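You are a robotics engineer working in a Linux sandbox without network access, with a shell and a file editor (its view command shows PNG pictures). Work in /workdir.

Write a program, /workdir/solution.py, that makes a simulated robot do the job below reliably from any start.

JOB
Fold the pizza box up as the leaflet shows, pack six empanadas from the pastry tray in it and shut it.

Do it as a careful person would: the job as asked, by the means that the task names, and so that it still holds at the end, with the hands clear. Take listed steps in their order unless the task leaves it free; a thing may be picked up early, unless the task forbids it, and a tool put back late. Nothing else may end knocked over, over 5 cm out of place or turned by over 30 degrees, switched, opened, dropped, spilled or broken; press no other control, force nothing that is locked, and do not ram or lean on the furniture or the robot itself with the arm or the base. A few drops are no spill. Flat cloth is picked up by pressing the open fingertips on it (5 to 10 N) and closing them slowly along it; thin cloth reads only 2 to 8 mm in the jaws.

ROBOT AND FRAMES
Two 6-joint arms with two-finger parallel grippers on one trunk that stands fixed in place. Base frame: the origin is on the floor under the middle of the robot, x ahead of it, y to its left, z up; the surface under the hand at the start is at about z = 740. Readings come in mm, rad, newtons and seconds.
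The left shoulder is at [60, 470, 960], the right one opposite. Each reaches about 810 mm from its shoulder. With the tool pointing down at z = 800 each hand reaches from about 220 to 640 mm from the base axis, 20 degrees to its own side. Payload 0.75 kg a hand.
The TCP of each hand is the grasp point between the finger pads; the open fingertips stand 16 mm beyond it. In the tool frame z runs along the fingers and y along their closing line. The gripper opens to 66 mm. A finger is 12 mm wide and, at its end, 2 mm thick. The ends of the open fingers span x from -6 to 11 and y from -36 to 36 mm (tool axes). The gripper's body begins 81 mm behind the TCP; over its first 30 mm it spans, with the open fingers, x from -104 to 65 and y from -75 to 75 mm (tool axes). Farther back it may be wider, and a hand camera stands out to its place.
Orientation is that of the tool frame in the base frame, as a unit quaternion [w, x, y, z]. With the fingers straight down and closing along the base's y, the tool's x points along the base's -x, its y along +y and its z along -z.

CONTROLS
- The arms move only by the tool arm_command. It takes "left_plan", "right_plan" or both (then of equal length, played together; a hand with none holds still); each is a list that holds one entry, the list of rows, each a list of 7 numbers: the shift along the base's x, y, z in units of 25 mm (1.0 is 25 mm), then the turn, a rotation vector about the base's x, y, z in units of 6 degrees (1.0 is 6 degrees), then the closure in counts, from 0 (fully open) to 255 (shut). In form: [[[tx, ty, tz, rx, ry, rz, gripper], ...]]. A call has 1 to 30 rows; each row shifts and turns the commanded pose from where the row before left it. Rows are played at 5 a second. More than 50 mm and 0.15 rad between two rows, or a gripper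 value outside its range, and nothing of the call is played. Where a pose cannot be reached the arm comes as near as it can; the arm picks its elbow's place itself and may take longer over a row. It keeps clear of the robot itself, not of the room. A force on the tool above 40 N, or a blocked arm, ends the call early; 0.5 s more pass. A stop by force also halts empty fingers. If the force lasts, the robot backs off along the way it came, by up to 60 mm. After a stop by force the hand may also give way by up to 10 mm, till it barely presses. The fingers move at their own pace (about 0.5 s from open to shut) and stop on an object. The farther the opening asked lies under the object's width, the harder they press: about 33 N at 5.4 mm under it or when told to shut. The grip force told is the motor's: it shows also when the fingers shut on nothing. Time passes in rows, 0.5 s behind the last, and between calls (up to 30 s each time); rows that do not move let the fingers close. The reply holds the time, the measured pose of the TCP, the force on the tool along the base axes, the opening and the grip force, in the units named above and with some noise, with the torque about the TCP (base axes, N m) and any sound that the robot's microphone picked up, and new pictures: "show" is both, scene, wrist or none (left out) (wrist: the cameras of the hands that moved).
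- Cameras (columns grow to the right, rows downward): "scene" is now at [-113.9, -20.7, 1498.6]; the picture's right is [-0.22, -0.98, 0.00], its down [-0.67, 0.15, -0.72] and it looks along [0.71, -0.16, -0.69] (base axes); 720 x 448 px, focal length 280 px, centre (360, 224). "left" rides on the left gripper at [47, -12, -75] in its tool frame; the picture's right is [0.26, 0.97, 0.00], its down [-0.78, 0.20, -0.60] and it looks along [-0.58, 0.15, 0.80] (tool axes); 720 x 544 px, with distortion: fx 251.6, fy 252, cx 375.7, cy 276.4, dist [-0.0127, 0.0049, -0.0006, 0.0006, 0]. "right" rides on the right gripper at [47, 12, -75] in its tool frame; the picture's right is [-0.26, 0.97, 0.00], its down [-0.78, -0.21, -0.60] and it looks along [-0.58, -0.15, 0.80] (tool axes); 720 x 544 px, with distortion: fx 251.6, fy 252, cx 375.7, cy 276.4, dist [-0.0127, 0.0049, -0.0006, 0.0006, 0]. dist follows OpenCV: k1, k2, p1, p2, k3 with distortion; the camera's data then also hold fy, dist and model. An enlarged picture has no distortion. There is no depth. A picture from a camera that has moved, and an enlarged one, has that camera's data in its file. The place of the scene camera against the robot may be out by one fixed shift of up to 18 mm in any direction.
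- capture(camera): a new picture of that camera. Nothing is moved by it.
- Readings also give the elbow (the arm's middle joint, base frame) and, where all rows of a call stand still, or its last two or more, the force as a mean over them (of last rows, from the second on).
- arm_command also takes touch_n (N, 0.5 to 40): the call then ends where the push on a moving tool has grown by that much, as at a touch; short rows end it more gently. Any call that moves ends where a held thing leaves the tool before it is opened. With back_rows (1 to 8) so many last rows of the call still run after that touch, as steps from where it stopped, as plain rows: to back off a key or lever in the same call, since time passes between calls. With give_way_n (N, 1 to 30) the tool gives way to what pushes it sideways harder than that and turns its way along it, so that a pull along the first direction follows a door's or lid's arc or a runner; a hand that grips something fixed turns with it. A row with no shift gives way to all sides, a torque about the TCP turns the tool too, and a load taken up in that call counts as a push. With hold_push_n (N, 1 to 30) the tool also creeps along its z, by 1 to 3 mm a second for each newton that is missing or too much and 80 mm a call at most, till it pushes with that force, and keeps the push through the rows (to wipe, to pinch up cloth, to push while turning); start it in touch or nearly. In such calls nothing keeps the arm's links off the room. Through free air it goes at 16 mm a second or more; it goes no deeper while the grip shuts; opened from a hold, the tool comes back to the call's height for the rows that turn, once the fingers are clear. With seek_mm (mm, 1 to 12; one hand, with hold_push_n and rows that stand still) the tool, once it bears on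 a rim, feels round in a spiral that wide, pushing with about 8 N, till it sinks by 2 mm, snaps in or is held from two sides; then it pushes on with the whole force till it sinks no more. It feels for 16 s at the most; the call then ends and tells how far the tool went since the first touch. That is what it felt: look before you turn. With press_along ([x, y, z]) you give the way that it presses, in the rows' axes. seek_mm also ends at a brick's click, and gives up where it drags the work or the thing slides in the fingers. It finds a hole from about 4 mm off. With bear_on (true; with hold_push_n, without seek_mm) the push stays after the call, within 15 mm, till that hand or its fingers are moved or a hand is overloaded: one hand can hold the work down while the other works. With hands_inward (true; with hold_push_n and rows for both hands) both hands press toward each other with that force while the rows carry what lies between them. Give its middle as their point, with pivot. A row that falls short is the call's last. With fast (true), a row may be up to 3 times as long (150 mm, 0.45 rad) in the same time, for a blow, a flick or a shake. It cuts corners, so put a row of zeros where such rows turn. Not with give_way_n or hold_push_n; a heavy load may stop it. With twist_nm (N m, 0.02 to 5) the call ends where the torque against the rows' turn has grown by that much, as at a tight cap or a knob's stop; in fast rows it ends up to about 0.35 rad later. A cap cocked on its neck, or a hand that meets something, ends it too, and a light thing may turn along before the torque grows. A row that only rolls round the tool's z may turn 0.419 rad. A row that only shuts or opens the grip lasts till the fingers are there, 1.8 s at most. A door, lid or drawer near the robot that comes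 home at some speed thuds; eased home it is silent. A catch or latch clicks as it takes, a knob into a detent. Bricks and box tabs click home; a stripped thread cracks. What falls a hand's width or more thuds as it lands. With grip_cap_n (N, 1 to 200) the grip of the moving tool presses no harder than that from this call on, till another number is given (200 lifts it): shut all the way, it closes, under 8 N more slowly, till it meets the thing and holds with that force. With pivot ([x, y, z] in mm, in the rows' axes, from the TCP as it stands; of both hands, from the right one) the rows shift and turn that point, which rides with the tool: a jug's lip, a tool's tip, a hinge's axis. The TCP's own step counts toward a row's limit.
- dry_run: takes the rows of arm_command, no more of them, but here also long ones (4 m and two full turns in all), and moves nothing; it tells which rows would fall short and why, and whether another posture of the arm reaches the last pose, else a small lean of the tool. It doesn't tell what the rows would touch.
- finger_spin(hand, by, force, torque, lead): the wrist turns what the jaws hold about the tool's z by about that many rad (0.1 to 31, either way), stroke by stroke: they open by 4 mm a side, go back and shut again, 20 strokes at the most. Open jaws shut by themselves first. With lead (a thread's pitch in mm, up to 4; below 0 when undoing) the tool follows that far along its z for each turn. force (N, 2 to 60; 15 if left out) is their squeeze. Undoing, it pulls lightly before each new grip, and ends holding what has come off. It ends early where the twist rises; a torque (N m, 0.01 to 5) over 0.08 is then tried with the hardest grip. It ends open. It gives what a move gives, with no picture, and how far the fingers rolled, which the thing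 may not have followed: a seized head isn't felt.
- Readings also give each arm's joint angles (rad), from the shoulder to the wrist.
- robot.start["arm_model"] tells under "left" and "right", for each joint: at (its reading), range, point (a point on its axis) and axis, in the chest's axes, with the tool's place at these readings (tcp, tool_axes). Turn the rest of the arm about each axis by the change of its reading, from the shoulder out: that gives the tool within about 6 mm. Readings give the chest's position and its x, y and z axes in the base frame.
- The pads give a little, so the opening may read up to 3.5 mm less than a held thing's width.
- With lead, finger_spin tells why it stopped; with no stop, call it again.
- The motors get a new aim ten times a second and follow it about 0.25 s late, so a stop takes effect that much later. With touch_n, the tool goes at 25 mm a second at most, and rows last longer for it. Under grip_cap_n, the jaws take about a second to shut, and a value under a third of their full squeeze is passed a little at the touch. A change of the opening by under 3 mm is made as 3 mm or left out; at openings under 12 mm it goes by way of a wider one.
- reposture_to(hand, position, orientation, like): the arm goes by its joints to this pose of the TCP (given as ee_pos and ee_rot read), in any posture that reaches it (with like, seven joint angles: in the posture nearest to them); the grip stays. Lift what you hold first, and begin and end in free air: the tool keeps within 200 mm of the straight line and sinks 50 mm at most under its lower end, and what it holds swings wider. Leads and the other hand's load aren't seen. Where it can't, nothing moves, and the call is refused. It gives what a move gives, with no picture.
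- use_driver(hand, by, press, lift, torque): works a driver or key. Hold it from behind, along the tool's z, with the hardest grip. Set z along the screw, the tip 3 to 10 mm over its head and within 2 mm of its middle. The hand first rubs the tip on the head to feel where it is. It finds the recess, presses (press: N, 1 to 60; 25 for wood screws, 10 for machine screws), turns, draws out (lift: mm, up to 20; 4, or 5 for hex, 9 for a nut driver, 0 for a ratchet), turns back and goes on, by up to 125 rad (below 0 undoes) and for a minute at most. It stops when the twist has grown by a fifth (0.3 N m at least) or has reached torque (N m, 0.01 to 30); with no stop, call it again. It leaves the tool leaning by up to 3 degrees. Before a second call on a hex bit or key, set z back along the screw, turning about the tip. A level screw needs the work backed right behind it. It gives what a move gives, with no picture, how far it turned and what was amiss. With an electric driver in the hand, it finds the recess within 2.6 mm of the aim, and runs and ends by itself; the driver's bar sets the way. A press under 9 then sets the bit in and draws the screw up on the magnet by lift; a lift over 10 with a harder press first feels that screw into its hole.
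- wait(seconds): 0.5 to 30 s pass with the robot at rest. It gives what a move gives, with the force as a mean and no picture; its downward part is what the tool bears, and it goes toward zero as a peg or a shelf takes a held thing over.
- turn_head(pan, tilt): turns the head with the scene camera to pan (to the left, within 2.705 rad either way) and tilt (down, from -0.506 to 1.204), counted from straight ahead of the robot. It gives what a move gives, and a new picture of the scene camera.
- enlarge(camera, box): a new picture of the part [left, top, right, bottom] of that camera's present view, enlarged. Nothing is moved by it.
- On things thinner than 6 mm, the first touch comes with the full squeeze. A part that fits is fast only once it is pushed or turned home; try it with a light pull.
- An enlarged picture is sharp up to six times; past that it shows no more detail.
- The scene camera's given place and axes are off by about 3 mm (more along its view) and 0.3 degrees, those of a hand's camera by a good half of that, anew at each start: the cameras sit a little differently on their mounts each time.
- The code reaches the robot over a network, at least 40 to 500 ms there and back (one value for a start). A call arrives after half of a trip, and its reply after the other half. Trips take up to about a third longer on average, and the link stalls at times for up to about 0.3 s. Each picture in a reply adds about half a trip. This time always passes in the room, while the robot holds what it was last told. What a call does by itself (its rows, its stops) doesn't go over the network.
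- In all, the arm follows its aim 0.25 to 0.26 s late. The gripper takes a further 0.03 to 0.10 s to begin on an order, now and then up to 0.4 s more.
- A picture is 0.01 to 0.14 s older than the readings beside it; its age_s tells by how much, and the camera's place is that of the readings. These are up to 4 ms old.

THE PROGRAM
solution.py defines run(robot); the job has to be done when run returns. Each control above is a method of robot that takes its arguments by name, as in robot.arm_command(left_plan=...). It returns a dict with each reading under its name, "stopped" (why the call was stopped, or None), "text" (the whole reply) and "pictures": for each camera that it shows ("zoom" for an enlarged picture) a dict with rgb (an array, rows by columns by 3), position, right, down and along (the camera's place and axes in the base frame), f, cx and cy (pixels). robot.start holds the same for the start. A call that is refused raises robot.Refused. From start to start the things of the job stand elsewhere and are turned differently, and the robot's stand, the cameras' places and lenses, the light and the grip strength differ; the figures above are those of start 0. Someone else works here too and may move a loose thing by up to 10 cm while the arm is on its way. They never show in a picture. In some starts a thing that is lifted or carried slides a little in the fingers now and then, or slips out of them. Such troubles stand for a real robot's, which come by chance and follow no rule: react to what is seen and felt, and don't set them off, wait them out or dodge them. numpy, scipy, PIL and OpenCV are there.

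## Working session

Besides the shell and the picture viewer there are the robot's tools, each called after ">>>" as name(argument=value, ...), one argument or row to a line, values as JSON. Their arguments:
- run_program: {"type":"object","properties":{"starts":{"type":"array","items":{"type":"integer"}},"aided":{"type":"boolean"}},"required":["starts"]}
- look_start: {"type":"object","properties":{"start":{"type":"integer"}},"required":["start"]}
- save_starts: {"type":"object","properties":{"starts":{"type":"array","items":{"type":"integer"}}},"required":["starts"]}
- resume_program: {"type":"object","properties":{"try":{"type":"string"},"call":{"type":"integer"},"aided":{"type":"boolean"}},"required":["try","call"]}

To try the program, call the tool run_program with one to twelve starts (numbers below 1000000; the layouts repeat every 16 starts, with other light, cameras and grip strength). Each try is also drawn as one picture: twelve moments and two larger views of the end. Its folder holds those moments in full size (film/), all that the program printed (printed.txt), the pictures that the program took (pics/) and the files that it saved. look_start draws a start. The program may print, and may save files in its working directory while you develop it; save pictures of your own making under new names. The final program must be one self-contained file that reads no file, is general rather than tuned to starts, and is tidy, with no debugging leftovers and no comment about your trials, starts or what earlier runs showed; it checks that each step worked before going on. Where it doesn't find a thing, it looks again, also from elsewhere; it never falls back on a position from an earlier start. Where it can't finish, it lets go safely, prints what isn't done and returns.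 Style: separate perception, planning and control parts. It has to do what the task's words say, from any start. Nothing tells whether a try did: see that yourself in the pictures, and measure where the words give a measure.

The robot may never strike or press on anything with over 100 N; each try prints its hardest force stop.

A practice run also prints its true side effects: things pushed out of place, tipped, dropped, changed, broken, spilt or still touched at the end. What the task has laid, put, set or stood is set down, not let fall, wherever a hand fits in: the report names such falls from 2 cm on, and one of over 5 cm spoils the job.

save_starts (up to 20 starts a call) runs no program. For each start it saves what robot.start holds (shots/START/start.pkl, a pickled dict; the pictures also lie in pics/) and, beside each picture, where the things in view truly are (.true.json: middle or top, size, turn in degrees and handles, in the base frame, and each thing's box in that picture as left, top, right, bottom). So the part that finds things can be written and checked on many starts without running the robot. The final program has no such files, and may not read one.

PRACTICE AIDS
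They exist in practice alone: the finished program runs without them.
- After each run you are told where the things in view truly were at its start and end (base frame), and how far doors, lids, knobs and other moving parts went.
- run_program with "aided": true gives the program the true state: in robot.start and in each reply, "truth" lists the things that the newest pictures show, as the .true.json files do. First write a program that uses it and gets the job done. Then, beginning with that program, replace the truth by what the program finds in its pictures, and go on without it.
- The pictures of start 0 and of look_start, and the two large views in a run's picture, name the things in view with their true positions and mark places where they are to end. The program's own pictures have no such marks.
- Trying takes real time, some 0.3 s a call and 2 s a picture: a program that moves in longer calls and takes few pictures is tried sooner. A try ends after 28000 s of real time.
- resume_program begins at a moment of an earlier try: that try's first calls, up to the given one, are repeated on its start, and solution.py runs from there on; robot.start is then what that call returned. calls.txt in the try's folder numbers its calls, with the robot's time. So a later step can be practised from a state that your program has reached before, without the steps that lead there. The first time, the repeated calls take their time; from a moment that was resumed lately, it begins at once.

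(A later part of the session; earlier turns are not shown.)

```bash
cd /workdir && cat src/10_geometry.py src/20_box.py src/30_view.py
```

```text
"""Folds a pizza box from its flat blank, packs six empanadas in it and shuts it.

Parts: geometry, box model, perception, arm control, planning, job.
Lengths are in mm, forces in N, and angles in degrees unless they are joint angles.
"""
import copy
import itertools
import re
from collections import namedtuple
from contextlib import suppress
from functools import partial
from operator import itemgetter

import cv2
import numpy as np
from scipy.ndimage import binary_fill_holes, map_coordinates
from scipy.spatial.transform import Rotation

TABLE = 740.0
UP = np.array([0.0, 0.0, 1.0])
DOWN = np.diag([-1.0, 1.0, -1.0])       # fingers down, closing along y
norm = np.linalg.norm


class Failure(Exception):
    """A step of the job could not be done."""


class Blocked(Failure):
    """A hand met something or could not reach its pose."""


# =============================================================================
# Geometry
# =============================================================================

def cos(angle):
    return np.cos(np.radians(angle))


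def sin(angle):
    return np.sin(np.radians(angle))


def rx(angle):
    c, s = cos(angle), sin(angle)
    return np.array([[1, 0, 0], [0, c, -s], [0, s, c]])


def ry(angle):
    c, s = cos(angle), sin(angle)
    return np.array([[c, 0, s], [0, 1, 0], [-s, 0, c]])


def rz(angle):
    c, s = cos(angle), sin(angle)
    return np.array([[c, -s, 0], [s, c, 0], [0, 0, 1]])


def rotvec(matrix):
    return Rotation.from_matrix(matrix).as_rotvec()


def rotation(vector):
    return cv2.Rodrigues(np.asarray(vector, float))[0]


def wrap(angle, period=360.0):
    return (angle + period / 2) % period - period / 2


def swing(angle):
    """Direction, as (inward, up), of a panel that has been folded up by this angle."""
    return np.array([-cos(angle), sin(angle)])


# =============================================================================
# Box model
#
# Box frame: origin under the middle of the base, +Y toward the front wall,
# +X toward the far side. Panels are given as they lie in the flat blank.
# =============================================================================

CARD = 3.0
SIDE_X, EAR_Y, WALL_Y, WING_X = 126.5, 108.2, 111.6, 122.0
WALL, TOP, INNER, LID, SIDE, WING, FLAP = 49.3, 6.6, 47.0, 213.1, 49.5, 40.3, 41.2
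TOP_Y = WALL_Y + WALL
INNER_Y = TOP_Y + TOP
FLAP_Y = -(WALL_Y + WALL + LID)


class Panel:
    """A stiff piece of card, hinged to its parent, with points along its outline."""

    def __init__(self, parent, hinge, out, outline, creases, holes=()):
        self.parent = parent
        self.hinge = np.array([*hinge, CARD / 2])
        self.out = np.array([*out, 0.0])
        self.axis = np.cross(self.out, UP)
        self.outline = np.array(outline, float)
        self.length = float(((self.outline - hinge) @ out).max())
        points, normals, cut = [], [], []
        for k, ring in enumerate(np.array(ring, float) for ring in (outline, *holes)):
            sense = np.sign(cv2.contourArea(ring.astype(np.float32), True)) * (-1 if k else 1)
            for i, (a, b) in enumerate(zip(ring, np.roll(ring, -1, axis=0))):
                size = norm(b - a)
                for t in np.linspace(2.5, size - 2.5, int(size / 6) + 1) if size > 9 else []:
                    points.append(a + t * (b - a) / size)
                    normals.append(sense * np.array([b[1] - a[1], a[0] - b[0]]) / size)
                    cut.append(k > 0 or i not in creases)
        self.points, self.normals = np.reshape(points, (-1, 2)), np.reshape(normals, (-1, 2))
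        self.cut = np.array(cut, bool)
        hull = cv2.convexHull(self.outline.astype(np.float32))[:, 0].astype(float)
        sides = np.roll(hull, -1, axis=0) - hull
        self.bounds = np.c_[sides[:, 1], -sides[:, 0]] / norm(sides, axis=1)[:, None]
        self.limits = np.sum(self.bounds * hull, axis=1)


def make_panels():
    def mirrored(half):
        return half + [(-x, y) for x, y in reversed(half)]

    slots = [[(s * 52, 102.7), (s * 88, 102.7), (s * 88, 106.5), (s * 52, 106.5)] for s in (1, -1)]
    panels = {"base": Panel(None, (0, 0), (1, 0),
                            mirrored([(SIDE_X, -WALL_Y), (SIDE_X, WALL_Y)]), range(4), slots)}
    for name, s in (("far", 1), ("near", -1)):
        panels[name + " side"] = Panel(
            "base", (s * SIDE_X, 0), (s, 0),
            [(s * SIDE_X, -EAR_Y), (s * 176, -EAR_Y), (s * 176, EAR_Y), (s * SIDE_X, EAR_Y)],
            (0, 2, 3))
        for end, e, tip, shoulder in (("front", 1, 167.9, 147.7), ("back", -1, 163.2, 144.4)):
            outline = [(130.5, EAR_Y), (130.5, tip), (164.2, tip), (174.1, shoulder), (174.1, EAR_Y)]
            panels[f"{name} {end} ear"] = Panel(name + " side", (s * SIDE_X, e * EAR_Y), (0, e),
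                                                [(s * x, e * y) for x, y in outline], (4,))
    panels["front wall"] = Panel("base", (0, WALL_Y), (0, 1),
                                 mirrored([(128.7, WALL_Y), (128.7, TOP_Y)]), (1, 3))
    panels["wall top"] = Panel("front wall", (0, TOP_Y), (0, 1),
                               mirrored([(124.4, TOP_Y), (124.4, INNER_Y)]), (1, 3))
    panels["inner wall"] = Panel(
        "wall top", (0, INNER_Y), (0, 1),
        mirrored([(124.4, INNER_Y), (121.7, 214.3), (88, 214.3), (86, 217.4), (57, 217.4),
                  (55, 214.5)]), (11,))
    panels["back wall"] = Panel("base", (0, -WALL_Y), (0, -1),
                                mirrored([(127.6, -WALL_Y), (127.6, -TOP_Y)]), (1, 3))
    panels["lid"] = Panel("back wall", (0, -TOP_Y), (0, -1),
                          mirrored([(WING_X, -TOP_Y), (WING_X, FLAP_Y)]), range(4))
    for name, s in (("far", 1), ("near", -1)):
        outline = [(WING_X, -166.4), (132, -173), (147, -185.5), (162.3, -210), (162.3, -353),
                   (WING_X, -367.9)]
        panels[name + " wing"] = Panel("lid", (s * WING_X, 0), (s, 0),
                                       [(s * x, y) for x, y in outline], (5,))
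    panels["flap"] = Panel("lid", (0, FLAP_Y), (0, -1),
                           mirrored([(116.5, FLAP_Y), (105, FLAP_Y - FLAP)]), (3,))
    return panels


PANELS = make_panels()


class Box:
    """Where the box stands (x, y, yaw) and how far each of its creases is folded."""

    def __init__(self, x, y, yaw):
        self.state = {"x": x, "y": y, "yaw": yaw, **dict.fromkeys(PANELS, 0.0)}

    def __getitem__(self, name):
        return self.state[name]

    def changed(self, values):
        box = copy.copy(self)
        box.state = {**self.state, **values}
        return box

    @property
    def origin(self):
        return np.array([self["x"], self["y"], TABLE])

    @property
    def axes(self):
        return rz(self["yaw"])

    def at(self, x, y, z):
        return self.origin + self.axes @ [x, y, z]

    def local(self, point):
        return (point - self.origin) @ self.axes

    def frames(self):
        """For each panel, the turn and shift that take it from the flat blank to its place."""
        frames = {None: (self.axes, self.origin)}
        for name, panel in PANELS.items():
            turn, shift = frames[panel.parent]
            fold = rotation(panel.axis * np.radians(self[name]))
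            frames[name] = (turn @ fold, shift + turn @ (panel.hinge - fold @ panel.hinge))
        return [frames[name] for name in PANELS]

    def frame(self, panel):
        return self.frames()[list(PANELS).index(panel)]

    def encloses(self, panel):
        """Whether a panel is hidden in the folded front wall or under the shut lid."""
        if "front ear" in panel:
            return self["inner wall"] > 70
        return self["back wall"] + self["lid"] > 174 and panel.endswith(("ear", "wing", "flap"))

    def outlines(self):
        return [np.c_[panel.outline, np.full(len(panel.outline), CARD / 2)] @ turn.T + shift
                for panel, (turn, shift) in zip(PANELS.values(), self.frames())]


# =============================================================================
# Perception
# =============================================================================

PLATE_SHADOW = 240.0    # the robot's own plate hides the table nearer than this from its head
PLACE = ["x", "y", "yaw"]
STEP = 0.16             # least fall in tone across the card's edge
GREY = -0.15            # chroma over which a pixel is card, paper, tray or robot
WARM = -0.26            # chroma under which it is wood or pastry
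ROBOT_CHROMA = ((0.15, 0.25, 0.33, 0.5, 0.55), (-0.36, -0.13, -0.02, 0.03, 1))  # least, by brightness


class View:
    """A picture with its camera. Its tone is high on white card, low on wood and cut edges.
    Its chroma is the lower the more orange a thing is, and zero where it has the given cast."""

    def __init__(self, picture, fixed=False, cast=0.0):
        self.fixed = fixed
        self.position = np.array(picture["position"], float)
        self.axes = np.array([picture[name] for name in ("right", "down", "along")], float).T
        self.focal = np.array([picture["f"], picture.get("fy", picture["f"])], float)
        self.centre = np.array([picture["cx"], picture["cy"]], float)
        self.dist = np.array(picture.get("dist", np.zeros(5)), float)
        rgb = cv2.GaussianBlur(picture["rgb"].astype(np.float32), (0, 0), 0.6)
        red, blue = np.log(rgb[..., 0] + 8), np.log(rgb[..., 2] + 8)
        self.chroma = blue - red - cast
        self.tone = blue - 0.6 * red
        self.bright = rgb.max(axis=2) / np.percentile(rgb.max(axis=2), 92)
        square = np.ones((7, 7), np.uint8)
        white = np.median(self.chroma[(self.bright > 0.8) & (self.chroma > WARM)].tolist() or [0])
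        grey = cv2.blur(self.chroma, (5, 5)) - white > np.interp(self.bright, *ROBOT_CHROMA)
        robot = cv2.morphologyEx(grey.astype(np.uint8), cv2.MORPH_OPEN, square)
        self.hidden = cv2.dilate(robot, square)

    def moved(self, error):
        """The same picture, from a camera shifted by error[:3] and turned by error[3:]."""
        view = copy.copy(self)
        view.position = self.position + error[:3]
        view.axes = rotation(np.radians(error[3:])) @ self.axes
        return view

    def project(self, points):
        local = (points - self.position) @ self.axes
        x, y = np.moveaxis(local[..., :2] / np.maximum(local[..., 2:], 1e-3), -1, 0)
        k1, k2, p1, p2, _ = self.dist
        r2 = np.minimum(x * x + y * y, 5.0)
        gain = 1 + k1 * r2 + k2 * r2 * r2
        return self.centre + self.focal * np.stack(
            [x * gain + 2 * p1 * x * y + p2 * (r2 + 2 * x * x),
             y * gain + 2 * p2 * x * y + p1 * (r2 + 2 * y * y)], axis=-1)

    def onto(self, points, z):
        """Where the lines of sight through these points meet the level z."""
        rays = points - self.position
        return self.position + rays * (z - self.position[2]) / np.minimum(rays[..., 2:], -1e-3)

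    def shows(self, points):
        """Which points lie in the picture, clear of the robot's dark parts."""
        clear = self.sample(self.hidden, self.project(points), 1, 0) == 0
        clear &= (points - self.position) @ self.axes[:, 2] > 30
        return clear & (self.onto(points, TABLE)[..., 0] > PLATE_SHADOW) if self.fixed else clear

    def sample(self, image, pixels, outside=0.0, order=1):
        return map_coordinates(image, [pixels[..., 1], pixels[..., 0]], order=order, cval=outside)


def outward(mapping, points, along, out):
    """Outward normals of edges in a plane image of them, and how that image scales across them."""
    spot = mapping(points)
    tangent = mapping(points + 0.5 * along) - spot
    normal = np.c_[tangent[:, 1], -tangent[:, 0]] / (norm(tangent, axis=1)[:, None] + 1e-9)
    scale = 2 * np.sum((mapping(points + 0.5 * out) - spot) * normal, axis=1)
    return normal * np.sign(scale)[:, None], abs(scale) + 1e-9


def table_grid(centre, half, pitch, z):
    """Level grid of points; rows run along y and columns along x."""
    steps = pitch * np.arange(-int(half / pitch), int(half / pitch) + 1)
    x, y = np.meshgrid(centre[0] + steps, centre[1] + steps)
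    return np.stack([x, y, np.full(x.shape, z)], axis=-1)


class Edges:
    """The points at which a view should show white card ending: against the table, or at
    either rim of one of its brown cut edges."""

    def __init__(self, box, view, clear=2.5):
        frames = box.frames()
        parts = []
        for i, ((name, p), (turn, shift)) in enumerate(zip(PANELS.items(), frames)):
            if box.encloses(name):
                continue
            rays = (view.position - shift) @ turn - np.c_[p.points, np.full(len(p.cut), CARD / 2)]
            size, facing = norm(rays, axis=1), np.sign(rays[:, 2:])
            width = CARD * np.sum(rays[:, :2] * p.normals, axis=1) / size ** 2 * view.focal[0]
            band, face = p.cut & (width > 1.2), abs(rays[:, 2]) / size > 0.15
            out, across = p.normals @ turn[:, :2].T, facing * turn[:, 2]
            near, far = (np.c_[p.points, CARD / 2 * (1 + side * facing)] for side in (1, -1))
            for flat, way, chosen, behind in (
                    (near, out, face & ~band, -1), (near, -across, face & band, 0),
                    (near, -across, band & ~face, 1), (far, across, band, 1)):
                parts.append(np.c_[np.tile([i, behind], (len(flat), 1)), flat, way,
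                                   np.cross(out, turn[:, 2])][chosen])
        parts = np.vstack(parts)
        self.view, self.panel, behind = view, parts[:, 0].astype(int), parts[:, 1]
        self.flat, out, along = np.hsplit(parts[:, 2:], 3)
        points = self.points(box)
        normal, scale = outward(view.project, points, along, out)
        beside = points - out * (behind * np.minimum(clear / scale, 25))[:, None]
        backed = np.isfinite(self.cover(beside, frames, view, 0.0))
        keep = (self.cover(points, frames, view, 1.0) > 0.985) & (backed * behind >= 0)
        keep &= (backed | (behind <= 0)) & ((points - view.position) @ view.axes[:, 2] > 30)
        self.unmasked = tuple(part[keep & (behind <= 0)] for part in (points, along, out))
        keep &= view.shows(points)
        self.panel, self.flat = self.panel[keep], self.flat[keep]
        self.pixels, self.normal = view.project(points[keep]), normal[keep]

    def cover(self, points, frames, view, margin):
        """Share of the way from the camera to each point at which another panel is met."""
        nearest = np.full(len(points), np.inf)
        for i, (p, (turn, shift)) in enumerate(zip(PANELS.values(), frames)):
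            eye, rays = (view.position - shift) @ turn, (points - view.position) @ turn
            share = (CARD / 2 - eye[2]) / np.where(rays[:, 2] == 0, 1e-9, rays[:, 2])
            spot = eye[:2] + share[:, None] * rays[:, :2]
            met = (spot @ p.bounds.T < p.limits + margin).all(axis=1) & (share > 0)
            nearest = np.where(met & (self.panel != i), np.minimum(nearest, share), nearest)
        return nearest

    def points(self, box):
        turns, shifts = (np.array(part)[self.panel] for part in zip(*box.frames()))
        return np.einsum("nij,nj->ni", turns, self.flat) + shifts

    def search(self, reach):
        """Offset and strength of the best fall in tone within reach, along each normal."""
        offsets = np.arange(-reach - 1.5, reach + 1.6, 0.5)
        line = self.pixels[:, None] + offsets[:, None] * self.normal[:, None]
        tone = self.view.sample(self.view.tone, line)
        fall = tone[:, :-4] - tone[:, 4:]
        fall[self.view.sample(self.view.hidden, line, 1, 0)[:, 2:-2] > 0] = 0
        offsets = offsets[2:-2]
        best = 1 + np.argmax((fall * (1 - 0.4 * (offsets / (reach + 1)) ** 2))[:, 1:-1], axis=1)
        before, peak, after = (fall[np.arange(len(best)), best + k] for k in (-1, 0, 1))
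        fine = 0.25 * (before - after) / np.minimum(before - 2 * peak + after, -1e-6)
        return offsets[best] + np.clip(fine, -0.5, 0.5), peak * (peak >= np.maximum(before, after))

    def support(self, reach=1.5):
        """For each point, from 0 to 1, how well the picture shows an edge there."""
        return np.clip(self.search(reach)[1] / STEP - 0.5, 0, 1)

    def proof(self, reach):
        """The same, leaving out the edges of mere shade, across which the colour stays."""
        offsets, fall = self.search(reach)
        inside, outside = (self.view.sample(self.view.chroma,
                                            self.pixels + (offsets[:, None] + side) * self.normal)
                           for side in (-1, 1))
        return np.clip(np.minimum(fall, 3.2 * (inside - outside)) / STEP - 0.5, 0, 1)


def fit(box, views, names, slack, reaches=(12, 6, 3, 2)):
    """Fits the named values of the box, and the views' cameras, to the edges in the pictures.

    slack holds, for each view, None or how far its camera may be out (mm, degrees).
    """
    loose = [i for i, s in enumerate(slack) if s]
    spread = np.hstack([[30.0 if name in PLACE else 3.0 for name in names],
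                        *(np.repeat(slack[i], 3) for i in loose)])
    start = np.array([box[name] for name in names])

    def unpack(x):
        errors = dict(zip(loose, x[len(names):].reshape(-1, 6)))
        return (box.changed(dict(zip(names, start + x[:len(names)]))),
                [view.moved(errors[i]) if i in errors else view for i, view in enumerate(views)])

    x = np.zeros(len(spread))
    for reach in reaches:
        trial, cameras = unpack(x)
        edges = [Edges(trial, view, max(2.5, reach / 2)) for view in cameras]
        found = [e.search(reach) for e in edges]

        def misfit(x):
            trial, cameras = unpack(x)
            return np.concatenate([
                (np.sum((view.project(e.points(trial)) - e.pixels) * e.normal, axis=1) - offset)
                [strength > STEP] for view, e, (offset, strength) in zip(cameras, edges, found)])

        error = misfit(x)
        slope = np.stack([(misfit(x + 0.01 * unit) - error) / 0.01 for unit in np.eye(len(x))], 1)
        step = np.zeros(len(x))
        for width in np.geomspace(reach, max(0.5, reach / 5), 5):
            weight = 0.2 / (1 + ((error + slope @ step) / width) ** 2) / max(0.5, reach / 5) ** 2
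            step = -np.linalg.solve(slope.T @ (weight[:, None] * slope) + np.diag(spread ** -2),
                                    slope.T @ (weight * error) + x / spread ** 2)
        x = x + step
    return unpack(x)


def four_ways(vectors):
    """The parts of plane vectors along +x, +y, -x and -y."""
    return np.maximum(np.concatenate([vectors, -vectors], axis=-1), 0)


def slide(box, view, radius, turn, pitch=4.0):
    """The box, slid and turned over the table to where its outline meets the view's edges:
    a few different places, the best one first."""
    level, size = TABLE + CARD, 480.0
    grid = table_grid(box.origin, size + radius, pitch, level)
    tone = view.sample(view.tone, view.project(grid))
    valid = cv2.erode(view.shows(grid).astype(np.uint8), np.ones((3, 3), np.uint8))
    fall = -np.dstack(np.gradient(tone)[::-1]) * valid[..., None]
    fall = cv2.GaussianBlur(four_ways(fall / (norm(fall, axis=2, keepdims=True) + STEP)), (0, 0), 1.2)
    cells = int(size / pitch)
    peaks = []
    for change in np.arange(-turn, turn + 0.1, 2.0):
        trial = box.changed({"yaw": wrap(box["yaw"] + change)})
        points, along, out = Edges(trial, view).unmasked
        normal, _ = outward(lambda p: view.onto(p, level)[:, :2], points, along, out)
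        cell = np.round((view.onto(points, level) - box.origin)[:, :2] / pitch).astype(int)
        inside = (abs(cell) <= cells).all(axis=1)
        stencil = np.zeros((2 * cells + 1, 2 * cells + 1, 4), np.float32)
        np.add.at(stencil, tuple((cell[inside] + cells).T[::-1]), four_ways(normal[inside]))
        match = cv2.matchTemplate(fall.astype(np.float32), stencil, cv2.TM_CCORR)
        for _ in range(5):
            _, score, _, (column, row) = cv2.minMaxLoc(match)
            x, y, _ = grid[row + cells, column + cells]
            peaks.append((score, trial.changed({"x": x, "y": y})))
            cv2.circle(match, (column, row), 3, -1e9, -1)
    places = []
    for _, place in sorted(peaks, key=lambda peak: -peak[0]):
        if all(norm(place.origin - other.origin) > 9 for other in places):
            places.append(place)
    return places[:9]


def drift(before, after):
    """How far the front or the lid of the box lies from where it lay."""
    return max(norm(after.at(0, y, 0) - before.at(0, y, 0)) for y in (110, -290))


def locate(box, view, radius, turn):
    """The box where a view from the head shows it, up to so far from where it was."""
    def settled(place):
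        return fit(place, [view], PLACE, [None], (8, 4, 2))[0]

    places = [settled(box)]
    if agreement(places[0], view) < 0.65 or drift(box, places[0]) > 3:
        places += map(settled, slide(box, view, radius, turn))
    return max(places, key=lambda place: evidence(place, [view]))


def evidence(box, views, reach=2.5):
    """Edge points that the views bear out, less a share of those that they should and do not."""
    return sum(np.sum(Edges(box, view).proof(reach) - 0.35) for view in views)


def likeliest(box, views, choices):
    """The box as it is, or with that one of the choices of values which the views bear out best."""
    return max((box.changed(values) for values in [{}, *choices]), key=lambda b: evidence(b, views))


def colour_cast(box, views):
    """The chroma that the views show on the box's white base."""
    spots = np.array([box.at(x, y, CARD) for x in range(-90, 91, 10) for y in range(-80, 81, 10)])
    seen = [view.sample(view.chroma, view.project(spots[view.shows(spots)])) for view in views]
    return float(np.median(np.concatenate(seen).tolist() or [0]))


def agreement(box, view):
    """Share of the box's edges in sight that the view shows; 0 where too few are in sight."""
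    support = Edges(box, view).support()
    return support.mean() if len(support) >= 25 else 0.0
```

```bash
cd /workdir && cat src/40_things.py src/45_eyes.py src/50_arm.py
```

```text
Empanada = namedtuple("Empanada", "centre yaw floor", defaults=(TABLE + 4,))


def patches(mask, grid, trim):
    """Outlines (x, y) of the patches of a mask over a table grid, less parts thinner than trim."""
    pitch = grid[0, 1, 0] - grid[0, 0, 0]
    disc = cv2.getStructuringElement(cv2.MORPH_ELLIPSE, (int(trim / pitch) | 1,) * 2)
    mask = cv2.morphologyEx(mask.astype(np.uint8), cv2.MORPH_OPEN, disc)
    outlines, links = cv2.findContours(mask, cv2.RETR_CCOMP, cv2.CHAIN_APPROX_NONE)
    return [(grid[0, 0, :2] + pitch * outline[:, 0]).astype(np.float32)
            for i, outline in enumerate(outlines) if links[0, i, 3] < 0]


def core_chroma(view, place):
    """What a view shows where the middle part of an empanada would be at this place."""
    spots = np.array(list(itertools.product(np.linspace(-30, 30, 13), np.linspace(-12, 12, 7), [12])))
    return view.sample(view.chroma,
                       view.project(np.r_[place.centre, place.floor] + spots @ rz(place.yaw).T))


def colour_depth(view, place):
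    return np.percentile(core_chroma(view, place), 25)


def find_empanadas(view, centre, half):
    """Empanadas in a square of the table, whether they lie on the tray, on card or on wood."""
    grid = table_grid(centre, half, 1.5, TABLE + 14)
    pixels = view.project(grid)
    chroma = view.sample(view.chroma, pixels)
    lit = view.sample(view.bright, pixels) > 0.25
    found = []
    for limit in (WARM, -0.45, -0.6, -0.7, -0.8):
        mask = binary_fill_holes((chroma < limit) & lit) if limit < WARM else (chroma < limit) & lit
        for outline in patches(mask, grid, 13):
            hull = cv2.convexHull(outline)
            m = cv2.moments(hull)
            if not 1700 < m["m00"] < 6000 or cv2.contourArea(outline) < 0.8 * m["m00"]:
                continue
            yaw = np.degrees(np.arctan2(2 * m["mu11"], m["mu20"] - m["mu02"])) / 2
            axes = rz(yaw)[:2, :2]
            low, high = (outline @ axes).min(axis=0), (outline @ axes).max(axis=0)
            length, width = high - low
            middle = axes @ (low + high) / 2
            deep = np.percentile(view.sample(view.chroma, view.project(
                np.c_[0.75 * outline + 0.25 * middle, np.full(len(outline), TABLE + 14)])), 25)
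            if (72 < length < 118 and 26 < width < min(68, length / 1.4) and deep < -0.62
                    and all(norm(middle - other.centre) > 30 for other in found)):
                found.append(Empanada(middle, float(yaw)))
    return found


def beside_box(box, view, grid):
    """The cells of a table grid that the box does not hide from the view."""
    mask, pitch = np.ones(grid.shape[:2], np.uint8), grid[0, 1, 0] - grid[0, 0, 0]
    for outline in box.outlines():
        cells = ((view.onto(outline, grid[0, 0, 2]) - grid[0, 0])[:, :2] / pitch).astype(np.int32)
        cv2.polylines(cv2.fillPoly(mask, [cells], 0), [cells], True, 0, 5)
    return mask > 0


def find_tray(view, box):
    """Outline (x, y) of the dark, oblong patch with the most empanadas on it, or None."""
    grid = table_grid((480, 100), 450, 3.0, TABLE + 8)
    pixels = view.project(grid)
    dark = (view.sample(view.bright, pixels, 1) < 0.55) & (view.sample(view.chroma, pixels) > GREY)
    dark &= (grid[..., 0] > PLATE_SHADOW) & beside_box(box, view, grid)
    empanadas = find_empanadas(view, (480, 100), 450)
    best = (0, None)
    for outline in patches(dark, grid, 4):
        corners = cv2.boxPoints(cv2.minAreaRect(outline))
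        count = sum(cv2.pointPolygonTest(corners, tuple(e.centre), False) > 0 for e in empanadas)
        if 30000 < cv2.contourArea(corners) < 85000 and count > best[0]:
            best = (count, corners)
    return best[1]


def find_room(view, box):
    """How far from the robot the table is free of white things such as the leaflet's stand."""
    grid = table_grid((700, -280), 330, 3.0, TABLE)
    pixels = view.project(grid)
    white = (view.sample(view.bright, pixels) > 0.6) & (view.sample(view.chroma, pixels) > GREY)
    white &= beside_box(box, view, grid)
    return min([outline[:, 0].min() for outline in patches(white, grid, 15)
                if cv2.contourArea(outline) > 2500], default=np.inf)


def in_box(box, empanada):
    return (abs(box.local(np.r_[empanada.centre, TABLE])[:2]) < [SIDE_X, WALL_Y]).all()


def find_boxed(view, box):
    return [e._replace(floor=TABLE + CARD) for e in find_empanadas(view, box.origin[:2], 180)
            if in_box(box, e)]


def find_loose(view, box, tray):
    """The empanadas on the tray, then any that lie beside it or on the way to the box."""
    on_tray, beside = [], []
    wood = np.median(view.chroma[view.chroma < WARM].tolist() or [WARM])
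    for empanada in find_empanadas(view, tray.mean(axis=0), 450):
        outside = -cv2.pointPolygonTest(tray, tuple(empanada.centre), True)
        near = outside < 130 or norm(empanada.centre - box.origin[:2]) < 260
        if outside < 10:
            on_tray.append(empanada)
        elif near and not in_box(box, empanada) and colour_depth(view, empanada) < wood - 0.32:
            beside.append(empanada._replace(floor=TABLE))
    return on_tray + sorted(beside, key=lambda e: norm(e.centre - box.origin[:2]))


def covered(view, place):
    """Share of the middle of a place in the box in which the view shows pastry and not card."""
    return np.mean(core_chroma(view, place) < WARM)


TRAY_SIDE = np.array([[x, y, TABLE] for x in (230, 680) for y in (-170, 400)])
FAR_SIDE_OF_TABLE = np.array([[x, y, TABLE] for x in (450, 900) for y in (-620, 60)])


class SceneCamera:
    """The head's camera, with what has been found out about where it really is."""

    def __init__(self, link):
        self.link, self.error, self.cast, self.whole = link, np.zeros(6), 0.0, None

    def turn(self, pan, tilt):
        self.whole = View(self.link.call("turn_head", pan=pan, tilt=tilt)["pictures"]["scene"], True)
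        return self.whole.moved(self.error)

    def enlarge(self, points, margin):
        """A new, enlarged picture of these points with a margin of table around them."""
        around = np.vstack([points + [x, y, 0] for x in (-margin, margin) for y in (-margin, margin)])
        pixels = self.whole.moved(self.error).project(around)
        size = np.array(self.whole.tone.shape[::-1])
        extent = size * np.clip((np.ptp(pixels, axis=0) / size).max(), 1 / 6, 1)
        corner = np.clip((pixels.min(axis=0) + pixels.max(axis=0) - extent) / 2, 0, size - extent)
        box = np.r_[corner, corner + extent].astype(int).tolist()
        picture = self.link.call("enlarge", camera="scene", box=box)["pictures"]["zoom"]
        return View(picture, True, self.cast).moved(self.error)

    def show(self, box):
        return self.enlarge(np.vstack(box.outlines()), 45)

    def calibrate(self, box):
        """Takes the camera's height and tilt from the known size of the blank."""
        view = self.show(box)
        box, (seen,) = fit(box, [view], PLACE, [(10, 0.3)], (10, 5, 3, 2, 2))
        self.error += np.r_[seen.position - view.position,
                            np.degrees(rotvec(seen.axes @ view.axes.T))]
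        return box


def align(box, view, doubt):
    """A hand's view, with its camera put where the box's edges show it to be."""
    if doubt > 1.5:
        seen = slide(box, view, 48, 8, pitch=3.0)[0]
        turn = np.array([0, 0, box["yaw"] - seen["yaw"]])
        place = box.origin + rz(turn[2]) @ (view.position - seen.origin)
        view = view.moved(np.r_[place - view.position, turn])
    reaches = (24, 16, 8, 4) if doubt > 1.5 else (12, 6, 3)
    return fit(box, [view], [], [(2.5 * doubt, 0.6 * doubt)], reaches)[1][0]


def track(box, scene, wrist, folds):
    """The box as the views show it now, and the hand's view (if any) with its camera put right.

    folds is a list of dicts; each gives the angles to be tried together for one or two creases.
    """
    box = locate(box, scene, 120, 30)
    views = [scene] + ([align(box, wrist, 1)] if wrist else [])
    for angles in folds:
        box = likeliest(box, views, [dict(zip(angles, values))
                                     for values in itertools.product(*angles.values())])
    if wrist and folds:
        views[1] = align(box, wrist, 1)
    names = PLACE + list({name: 0 for angles in folds for name in angles})
    box, views = fit(box, views, names, [None, (2.0, 0.5)][:len(views)], (4, 2, 2))
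    return box, views[1] if wrist else None


# =============================================================================
# Arm control
# =============================================================================

SIDES = {"left": -1, "right": 1}
OPEN, TIP = 66.0, 16.0
LINKS = np.array([[0, 0, 0], [0, 0, 0], [59.55, 0, 300], [0, 0, 300], [0, 0, 0], [0, 0, 199.7]])
ROLLS = (True, False, False, True, False, True)
LOWEST = np.array([-3.01, -1.77, 0.08, -3.01, 0.0, -3.01])
HIGHEST = np.array([3.01, 1.18, 3.06, 3.01, 2.15, 3.01])
FRICTION = np.radians([0.17, 0.3, 0.42, 0.16, 0.2, 0.2])     # by which the joints trail
LOADED_FRICTION = np.radians([0, 0.75, 0, 0, 0, 0])
SAG = np.radians([0, 1.15, 0.35, 0.35, 0.25, 0])
STIFFNESS = np.array([180.0, 205, 230, 70, 120, 30])          # N m / rad

Pose = namedtuple("Pose", "point axes gap wrench", defaults=(np.zeros(6),))
Shot = namedtuple("Shot", "view joints place axes")     # with the camera's place on the hand


def tip_pose(tip, axes, gap, force=(0, 0, 0), finger=0, asked=None):
    """The pose that has a fingertip (finger +1 or -1; 0: between them) push at a point."""
    lever = axes @ [0, finger * gap / 2, TIP]
    return Pose(tip - lever, axes, gap if asked is None else asked,
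                np.r_[force, np.cross(lever, force) / 1000])


def shifted(pose, shift, gap=None):
    return Pose(pose.point + shift, pose.axes, pose.gap if gap is None else gap)


def shoulder(hand):
    return np.array([60.0, -470.0 * SIDES[hand], 960.0])


def forward(hand, joints):
    """TCP, tool axes, Jacobian and the share of the arm's weight that each joint bears."""
    point, axes, places, spins = shoulder(hand), np.eye(3), [], []
    for angle, link, roll in zip(np.degrees(joints), LINKS, ROLLS):
        point = point + axes @ link
        places.append(point)
        spins.append(SIDES[hand] * axes[:, 2] if roll else axes[:, 1])
        axes = axes @ (rz(SIDES[hand] * angle) if roll else ry(angle))
    places, spins = np.array(places), np.array(spins)
    weight = np.zeros(6)
    for centre, count, mass in (((places[1] + places[2]) / 2, 2, 0.8),
                                ((places[2] + places[3]) / 2, 3, 0.6),
                                (places[3], 3, 0.4), (places[3] + 100 * axes[:, 2], 6, 0.8)):
        lever = centre - places[:count]
        weight[:count] += mass * (spins[:count, 1] * lever[:, 0] - spins[:count, 0] * lever[:, 1])
    jacobian = np.vstack([np.cross(spins, point - places).T, spins.T])
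    return point, axes, jacobian, weight / [1, 700, 450, 60, 60, 30]


def inverse(hand, point, axes):
    """The joint angles that bring the TCP to a pose with elbow up and wrist bent down, or None."""
    wrist = point - LINKS[5, 2] * axes[:, 2] - shoulder(hand)
    upper, lower, offset = norm(LINKS[2]), LINKS[3, 2], np.arctan2(LINKS[2, 0], LINKS[2, 2])
    cosine = (wrist @ wrist - upper ** 2 - lower ** 2) / (2 * upper * lower)
    if abs(cosine) > 1:
        return None
    bend, heading = np.arccos(cosine), np.arctan2(wrist[1], wrist[0])
    pitch = (np.arctan2(norm(wrist[:2]), wrist[2])
             - np.arctan2(lower * np.sin(bend), upper + lower * np.cos(bend)))
    rest = (rz(np.degrees(heading)) @ ry(np.degrees(pitch + bend))).T @ axes
    side = SIDES[hand]
    joints = np.array([side * heading, pitch - offset, bend + offset,
                       side * np.arctan2(rest[1, 2], rest[0, 2]),
                       np.arccos(np.clip(rest[2, 2], -1, 1)),
                       side * np.arctan2(rest[2, 1], -rest[2, 0])])
    return joints if (joints > LOWEST).all() and (joints < HIGHEST).all() else None


class Calibration:
    """What a hand's readings are out by, as learnt from the places that its camera saw from."""

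    SPREAD = np.r_[np.radians([1, 1, 1, 3, 3, 3]),              # zero points of the joints
                   np.radians([0.1, 0.3, 1, 0.3, 0.3, 0.1]),    # their give under the arm's weight
                   12, 12, 4,                                   # place of the shoulder
                   1.5, 1.5, 2.5]                               # place of the camera on the hand

    def __init__(self, hand):
        self.hand, self.samples = hand, []
        self.values, self.nearby = np.zeros(len(self.SPREAD)), np.zeros(3)

    @property
    def base(self):
        return self.values[12:15]

    @property
    def mount(self):
        return self.values[15:]

    def offsets(self, weight):
        return self.values[:6] + self.values[6:12] * weight

    def true(self, joints):
        point, axes, _, _ = forward(self.hand, joints + self.offsets(forward(self.hand, joints)[3]))
        return point + self.base + self.nearby, axes

    def solve(self, pose):
        """The readings at which the hand truly has a pose, or None."""
        joints = inverse(self.hand, pose.point - self.base - self.nearby, pose.axes)
        return None if joints is None else joints - self.offsets(forward(self.hand, joints)[3])

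    def camera(self, shot):
        """A hand's picture, with its camera where it truly was as far as is known."""
        point, axes = self.true(shot.joints)
        view = copy.copy(shot.view)
        view.position, view.axes = point + axes @ (self.mount + shot.place), axes @ shot.axes
        return view

    def learn(self, sightings):
        """Takes in pairs of a hand's picture and the view that it turned out to be."""
        for shot, seen in sightings:
            axes = seen.axes @ shot.axes.T
            self.samples.append((shot.joints, forward(self.hand, shot.joints)[3],
                                 seen.position - axes @ shot.place, axes))
        scale, miss = np.array([1, 1, 1, 200, 200, 200]) / 0.7, np.zeros(6)
        for width in (60, 25, 10, 6, 4):
            normal, right = np.diag(self.SPREAD ** -2), -self.values / self.SPREAD ** 2
            for joints, weight, point, axes in self.samples[:7] + self.samples[7:][-25:]:
                tcp, tool, jacobian, _ = forward(self.hand, joints + self.offsets(weight))
                miss = np.r_[point - tcp - self.base - tool @ self.mount, rotvec(axes @ tool.T)]
                slope = scale[:, None] * np.c_[jacobian, jacobian * weight, np.eye(6, 3),
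                                               np.eye(6, 3) @ tool]
                trust = 1 / (1 + (norm(scale * miss) / width) ** 2)
                normal += trust * slope.T @ slope
                right += trust * slope.T @ (scale * miss)
            self.values = self.values + np.linalg.solve(normal, right)
        self.nearby = 0.7 * np.clip(miss[:3], -3, 3) * (len(sightings) == 1)

    def shift(self, shift):
        self.values[12:15] += shift
        self.samples = [(q, weight, point + shift, axes) for q, weight, point, axes in self.samples]


class Link:
    """The robot, with its arms, its newest readings and the number of clicks that it has heard."""

    def __init__(self, robot):
        self.robot, self.readings, self.clicks = robot, robot.start, 0
        self.arms = [Arm(self, hand) for hand in SIDES]

    def call(self, name, **arguments):
        reply = getattr(self.robot, name)(**arguments)
        if "right_ee_pos" in reply:
            self.readings = reply
        self.clicks += sum(line.count("click") for line in reply["text"].splitlines()
                           if "heard" in line)
        return reply

    def wait(self, seconds):
        self.call("wait", seconds=seconds)


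class Arm:
    """Moves a soft arm to true poses, allowing for its sag, its friction and the push asked for."""

    def __init__(self, link, hand):
        self.link, self.hand, self.model = link, hand, Calibration(hand)
        self.heading, self.cast = np.zeros(6), 0.0
        self.restart(OPEN)
        self.command = forward(hand, self.joints - SAG * forward(hand, self.joints)[3])[:2]

    def restart(self, gap):
        """Takes up from the measured pose, as the robot does after a stop."""
        self.command, self.joints = self.read_pose(), self.read_joints()
        self.goal = Pose(*self.model.true(self.joints), gap)
        self.bias, self.load = (np.zeros(3), np.eye(3)), np.zeros(6)

    def recover(self):
        """Takes up its push again, as a stop of either hand ends that of both."""
        self.command = self.read_pose()
        if self.goal.wrench.any():
            self.play([(self.joints, self.goal)], 1, {})

    def read(self, name):
        return np.array(self.link.readings[f"{self.hand}_{name}"], float)

    def read_pose(self):
        return self.read("ee_pos"), Rotation.from_quat(np.roll(self.read("ee_rot"), -1)).as_matrix()

    def read_joints(self):
        joints = np.delete(self.read("joint angles"), 2)
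        point, _, jacobian, _ = forward(self.hand, joints)
        slope = jacobian[:3]
        return joints + np.linalg.solve(slope.T @ slope + 1e4 * np.eye(6),
                                        slope.T @ (self.read("ee_pos") - point))

    @property
    def gap(self):
        return float(self.read("finger_gap"))

    @property
    def pose(self):
        return Pose(*self.model.true(self.read_joints()), self.gap)

    def fingertip(self, finger=0):
        point, axes, gap, _ = self.pose
        return point + axes @ [0, finger * gap / 2, TIP]

    def shoot(self):
        view = View(self.link.call("capture", camera=self.hand)["pictures"][self.hand], cast=self.cast)
        point, axes = self.read_pose()
        return Shot(view, self.read_joints(), (view.position - point) @ axes, axes.T @ view.axes)

    def view(self):
        return self.model.camera(self.shoot())

    def learn(self, sightings):
        self.model.learn(sightings)
        self.goal = Pose(*self.model.true(self.joints), *self.goal[2:])

    def solve(self, pose):
        joints = self.model.solve(pose)
        if joints is None:
            raise Blocked(f"the {self.hand} hand cannot reach {pose.point.round()}")
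        return joints

    def rows(self, joints, gap, wrench):
        """Rows that take the command on to where the joints come to rest at these readings."""
        _, _, jacobian, weight = forward(self.hand, joints)
        load = jacobian.T @ (wrench / [1000, 1000, 1000, 1, 1, 1]) / STIFFNESS
        change = joints + load - self.joints - self.load
        self.heading = np.clip(self.heading + change / np.radians(0.08), -1, 1)
        self.joints, self.load = joints, load
        lag = FRICTION + LOADED_FRICTION * abs(weight - load * STIFFNESS / 7.3)
        point, axes, _, _ = forward(self.hand, joints + lag * self.heading - SAG * weight + load)
        point, axes = point - self.bias[0], axes @ self.bias[1].T
        shift, turn = point - self.command[0], np.degrees(rotvec(axes @ self.command[1].T))
        self.command = point, axes
        count = int(max(norm(shift) / 48, norm(turn) / 8.4)) + 1
        closure = np.clip(255 * (1 - gap / OPEN), 0, 255)
        return [np.r_[shift / 25 / count, turn / 6 / count, closure].round(5).tolist()] * count

    def play(self, steps, hold, options):
        """Plays (joints, pose) steps. Gives how many were made and why it stopped, if it did."""
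        rows, made = [], []
        for i, (joints, pose) in enumerate(steps):
            rows += self.rows(joints, pose.gap, pose.wrench)
            made += [i] * (len(rows) - len(made))
            self.goal = pose
        rows += [[0.0] * 6 + rows[-1][6:]] * hold
        made += [len(steps) - 1] * hold
        for first in range(0, len(rows), 30):
            reply = self.link.call("arm_command", **options,
                                   **{f"{self.hand}_plan": [rows[first:first + 30]]})
            stop = reply["stopped"] or "".join(re.findall("out of reach.*", reply["text"]))
            if stop:
                row = re.search(r"row (\d+)", stop)
                index = made[min(first + int(row[1]) - 1 if row else first, len(made) - 1)]
                self.restart(steps[index][1].gap)
                for arm in self.link.arms if reply["stopped"] else ():
                    arm.recover()
                return index, stop
        return len(steps), None

    def line(self, poses, step, turn):
        """Steps along straight lines through the poses."""
        steps, start = [], self.goal
        for pose in poses:
            shift, spin = pose.point - start.point, rotvec(pose.axes @ start.axes.T)
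            wrench = pose.wrench - start.wrench
            count = max(1, norm(shift) / step, np.degrees(norm(spin)) / turn, norm(wrench[:3]) / 8)
            for t in np.linspace(0, 1, int(np.ceil(count)) + 1)[1:]:
                between = Pose(start.point + t * shift, rotation(t * spin) @ start.axes,
                               start.gap + t * (pose.gap - start.gap), start.wrench + t * wrench)
                steps.append((self.solve(between), between))
            start = pose
        return steps

    def attempt(self, *poses, step=25, turn=6, hold=1, **options):
        """Goes through the poses until anything stops the hand. Tells whether it came through."""
        return self.play(self.line(poses, step, turn), hold, options)[1] is None

    def follow(self, steps, hold, options):
        """Plays steps, going on where a thing has left the grip or a pose is just out of reach."""
        for _ in range(5):
            made, stop = self.play(steps, hold, options)
            if stop is None:
                return
            if "out of reach" in stop and norm(steps[made][1].point - self.goal.point) < 12:
                made += 1
            elif "held thing" not in stop:
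                break
            steps = steps[made:]
            if not steps:
                return
        raise Blocked(f"the {self.hand} hand was stopped")

    def push(self, *poses, step=25, turn=6, hold=1, **options):
        """Goes through the poses in touch with the work, whether or not it stays in the grip."""
        self.follow(self.line(poses, step, turn), hold, options)

    def move(self, *poses, **options):
        """Goes through the poses in free air, and notes what the arm then is off by."""
        self.push(*poses, **options)
        self.note_bias()

    def lower(self, pose, top, bottom):
        """Feels down in small steps, between two heights over a pose, till the hand is held up.
        Leaves it resting there without a push, and gives that height. As friction in a joint can
        feel like a touch, a slight one well above the pose has to show twice."""
        self.move(shifted(pose, (top + 8) * UP))
        self.move(shifted(pose, top * UP))
        lift, height, touches = top, top, 0
        while lift > bottom and touches < 2:
            step, before = min(lift - bottom, 6 if lift > 10 and not touches else 3), height
            if self.model.solve(shifted(pose, (lift - step) * UP)) is None:
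                break
            lift -= step
            self.push(shifted(pose, lift * UP))
            height = self.pose.point[2] - pose.point[2]
            if height > lift + 2 and before - height < 0.4 * step:
                touches += 1 if 1 < height < lift + 6.5 else 2
            else:
                touches = 0
                self.note_bias(1 - UP)
        if touches:
            self.nudge((height - lift + 1) * UP)
        return height

    def note_bias(self, share=1):
        point, axes, _, _ = forward(self.hand, self.read_joints())
        wanted_point, wanted_axes, _, _ = forward(self.hand, self.joints)
        self.nudge(share * (wanted_point - point), wanted_axes.T @ axes)

    def nudge(self, shift, turn=np.eye(3)):
        self.bias = (self.bias[0] - shift, turn @ self.bias[1])

    def travel(self, pose, hold=1):
        """Goes to a pose by the joints, through free air, and no lower than the way's ends."""
        start, end = self.joints, self.solve(pose)
        floor = min(self.goal.point[2], pose.point[2])
        count = int(max(abs(end - start) @ [18, 18, 14, 3, 5, 0], abs(end - start).sum() * 5,
                        abs(end - start).max() * 8)) + 1
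        steps = []
        for t in np.linspace(0, 1, count + 1)[1:]:
            joints = start + t * (end - start)
            slope = forward(self.hand, joints)[2][:3, :3]
            lack = max(0, floor - self.model.true(joints)[0][2])
            joints[:3] += np.linalg.solve(slope.T @ slope + 900 * np.eye(3), slope[2] * lack)
            steps.append((joints, Pose(*self.model.true(joints), pose.gap)))
        self.follow(steps, hold, {})
        self.note_bias()

    def rise(self, height, gap=None):
        """Goes straight up till the TCP is at least this high over the table."""
        lift = max(0, TABLE + height - self.goal.point[2])
        self.move(shifted(self.goal, lift * UP, gap), grip_cap_n=200)
```

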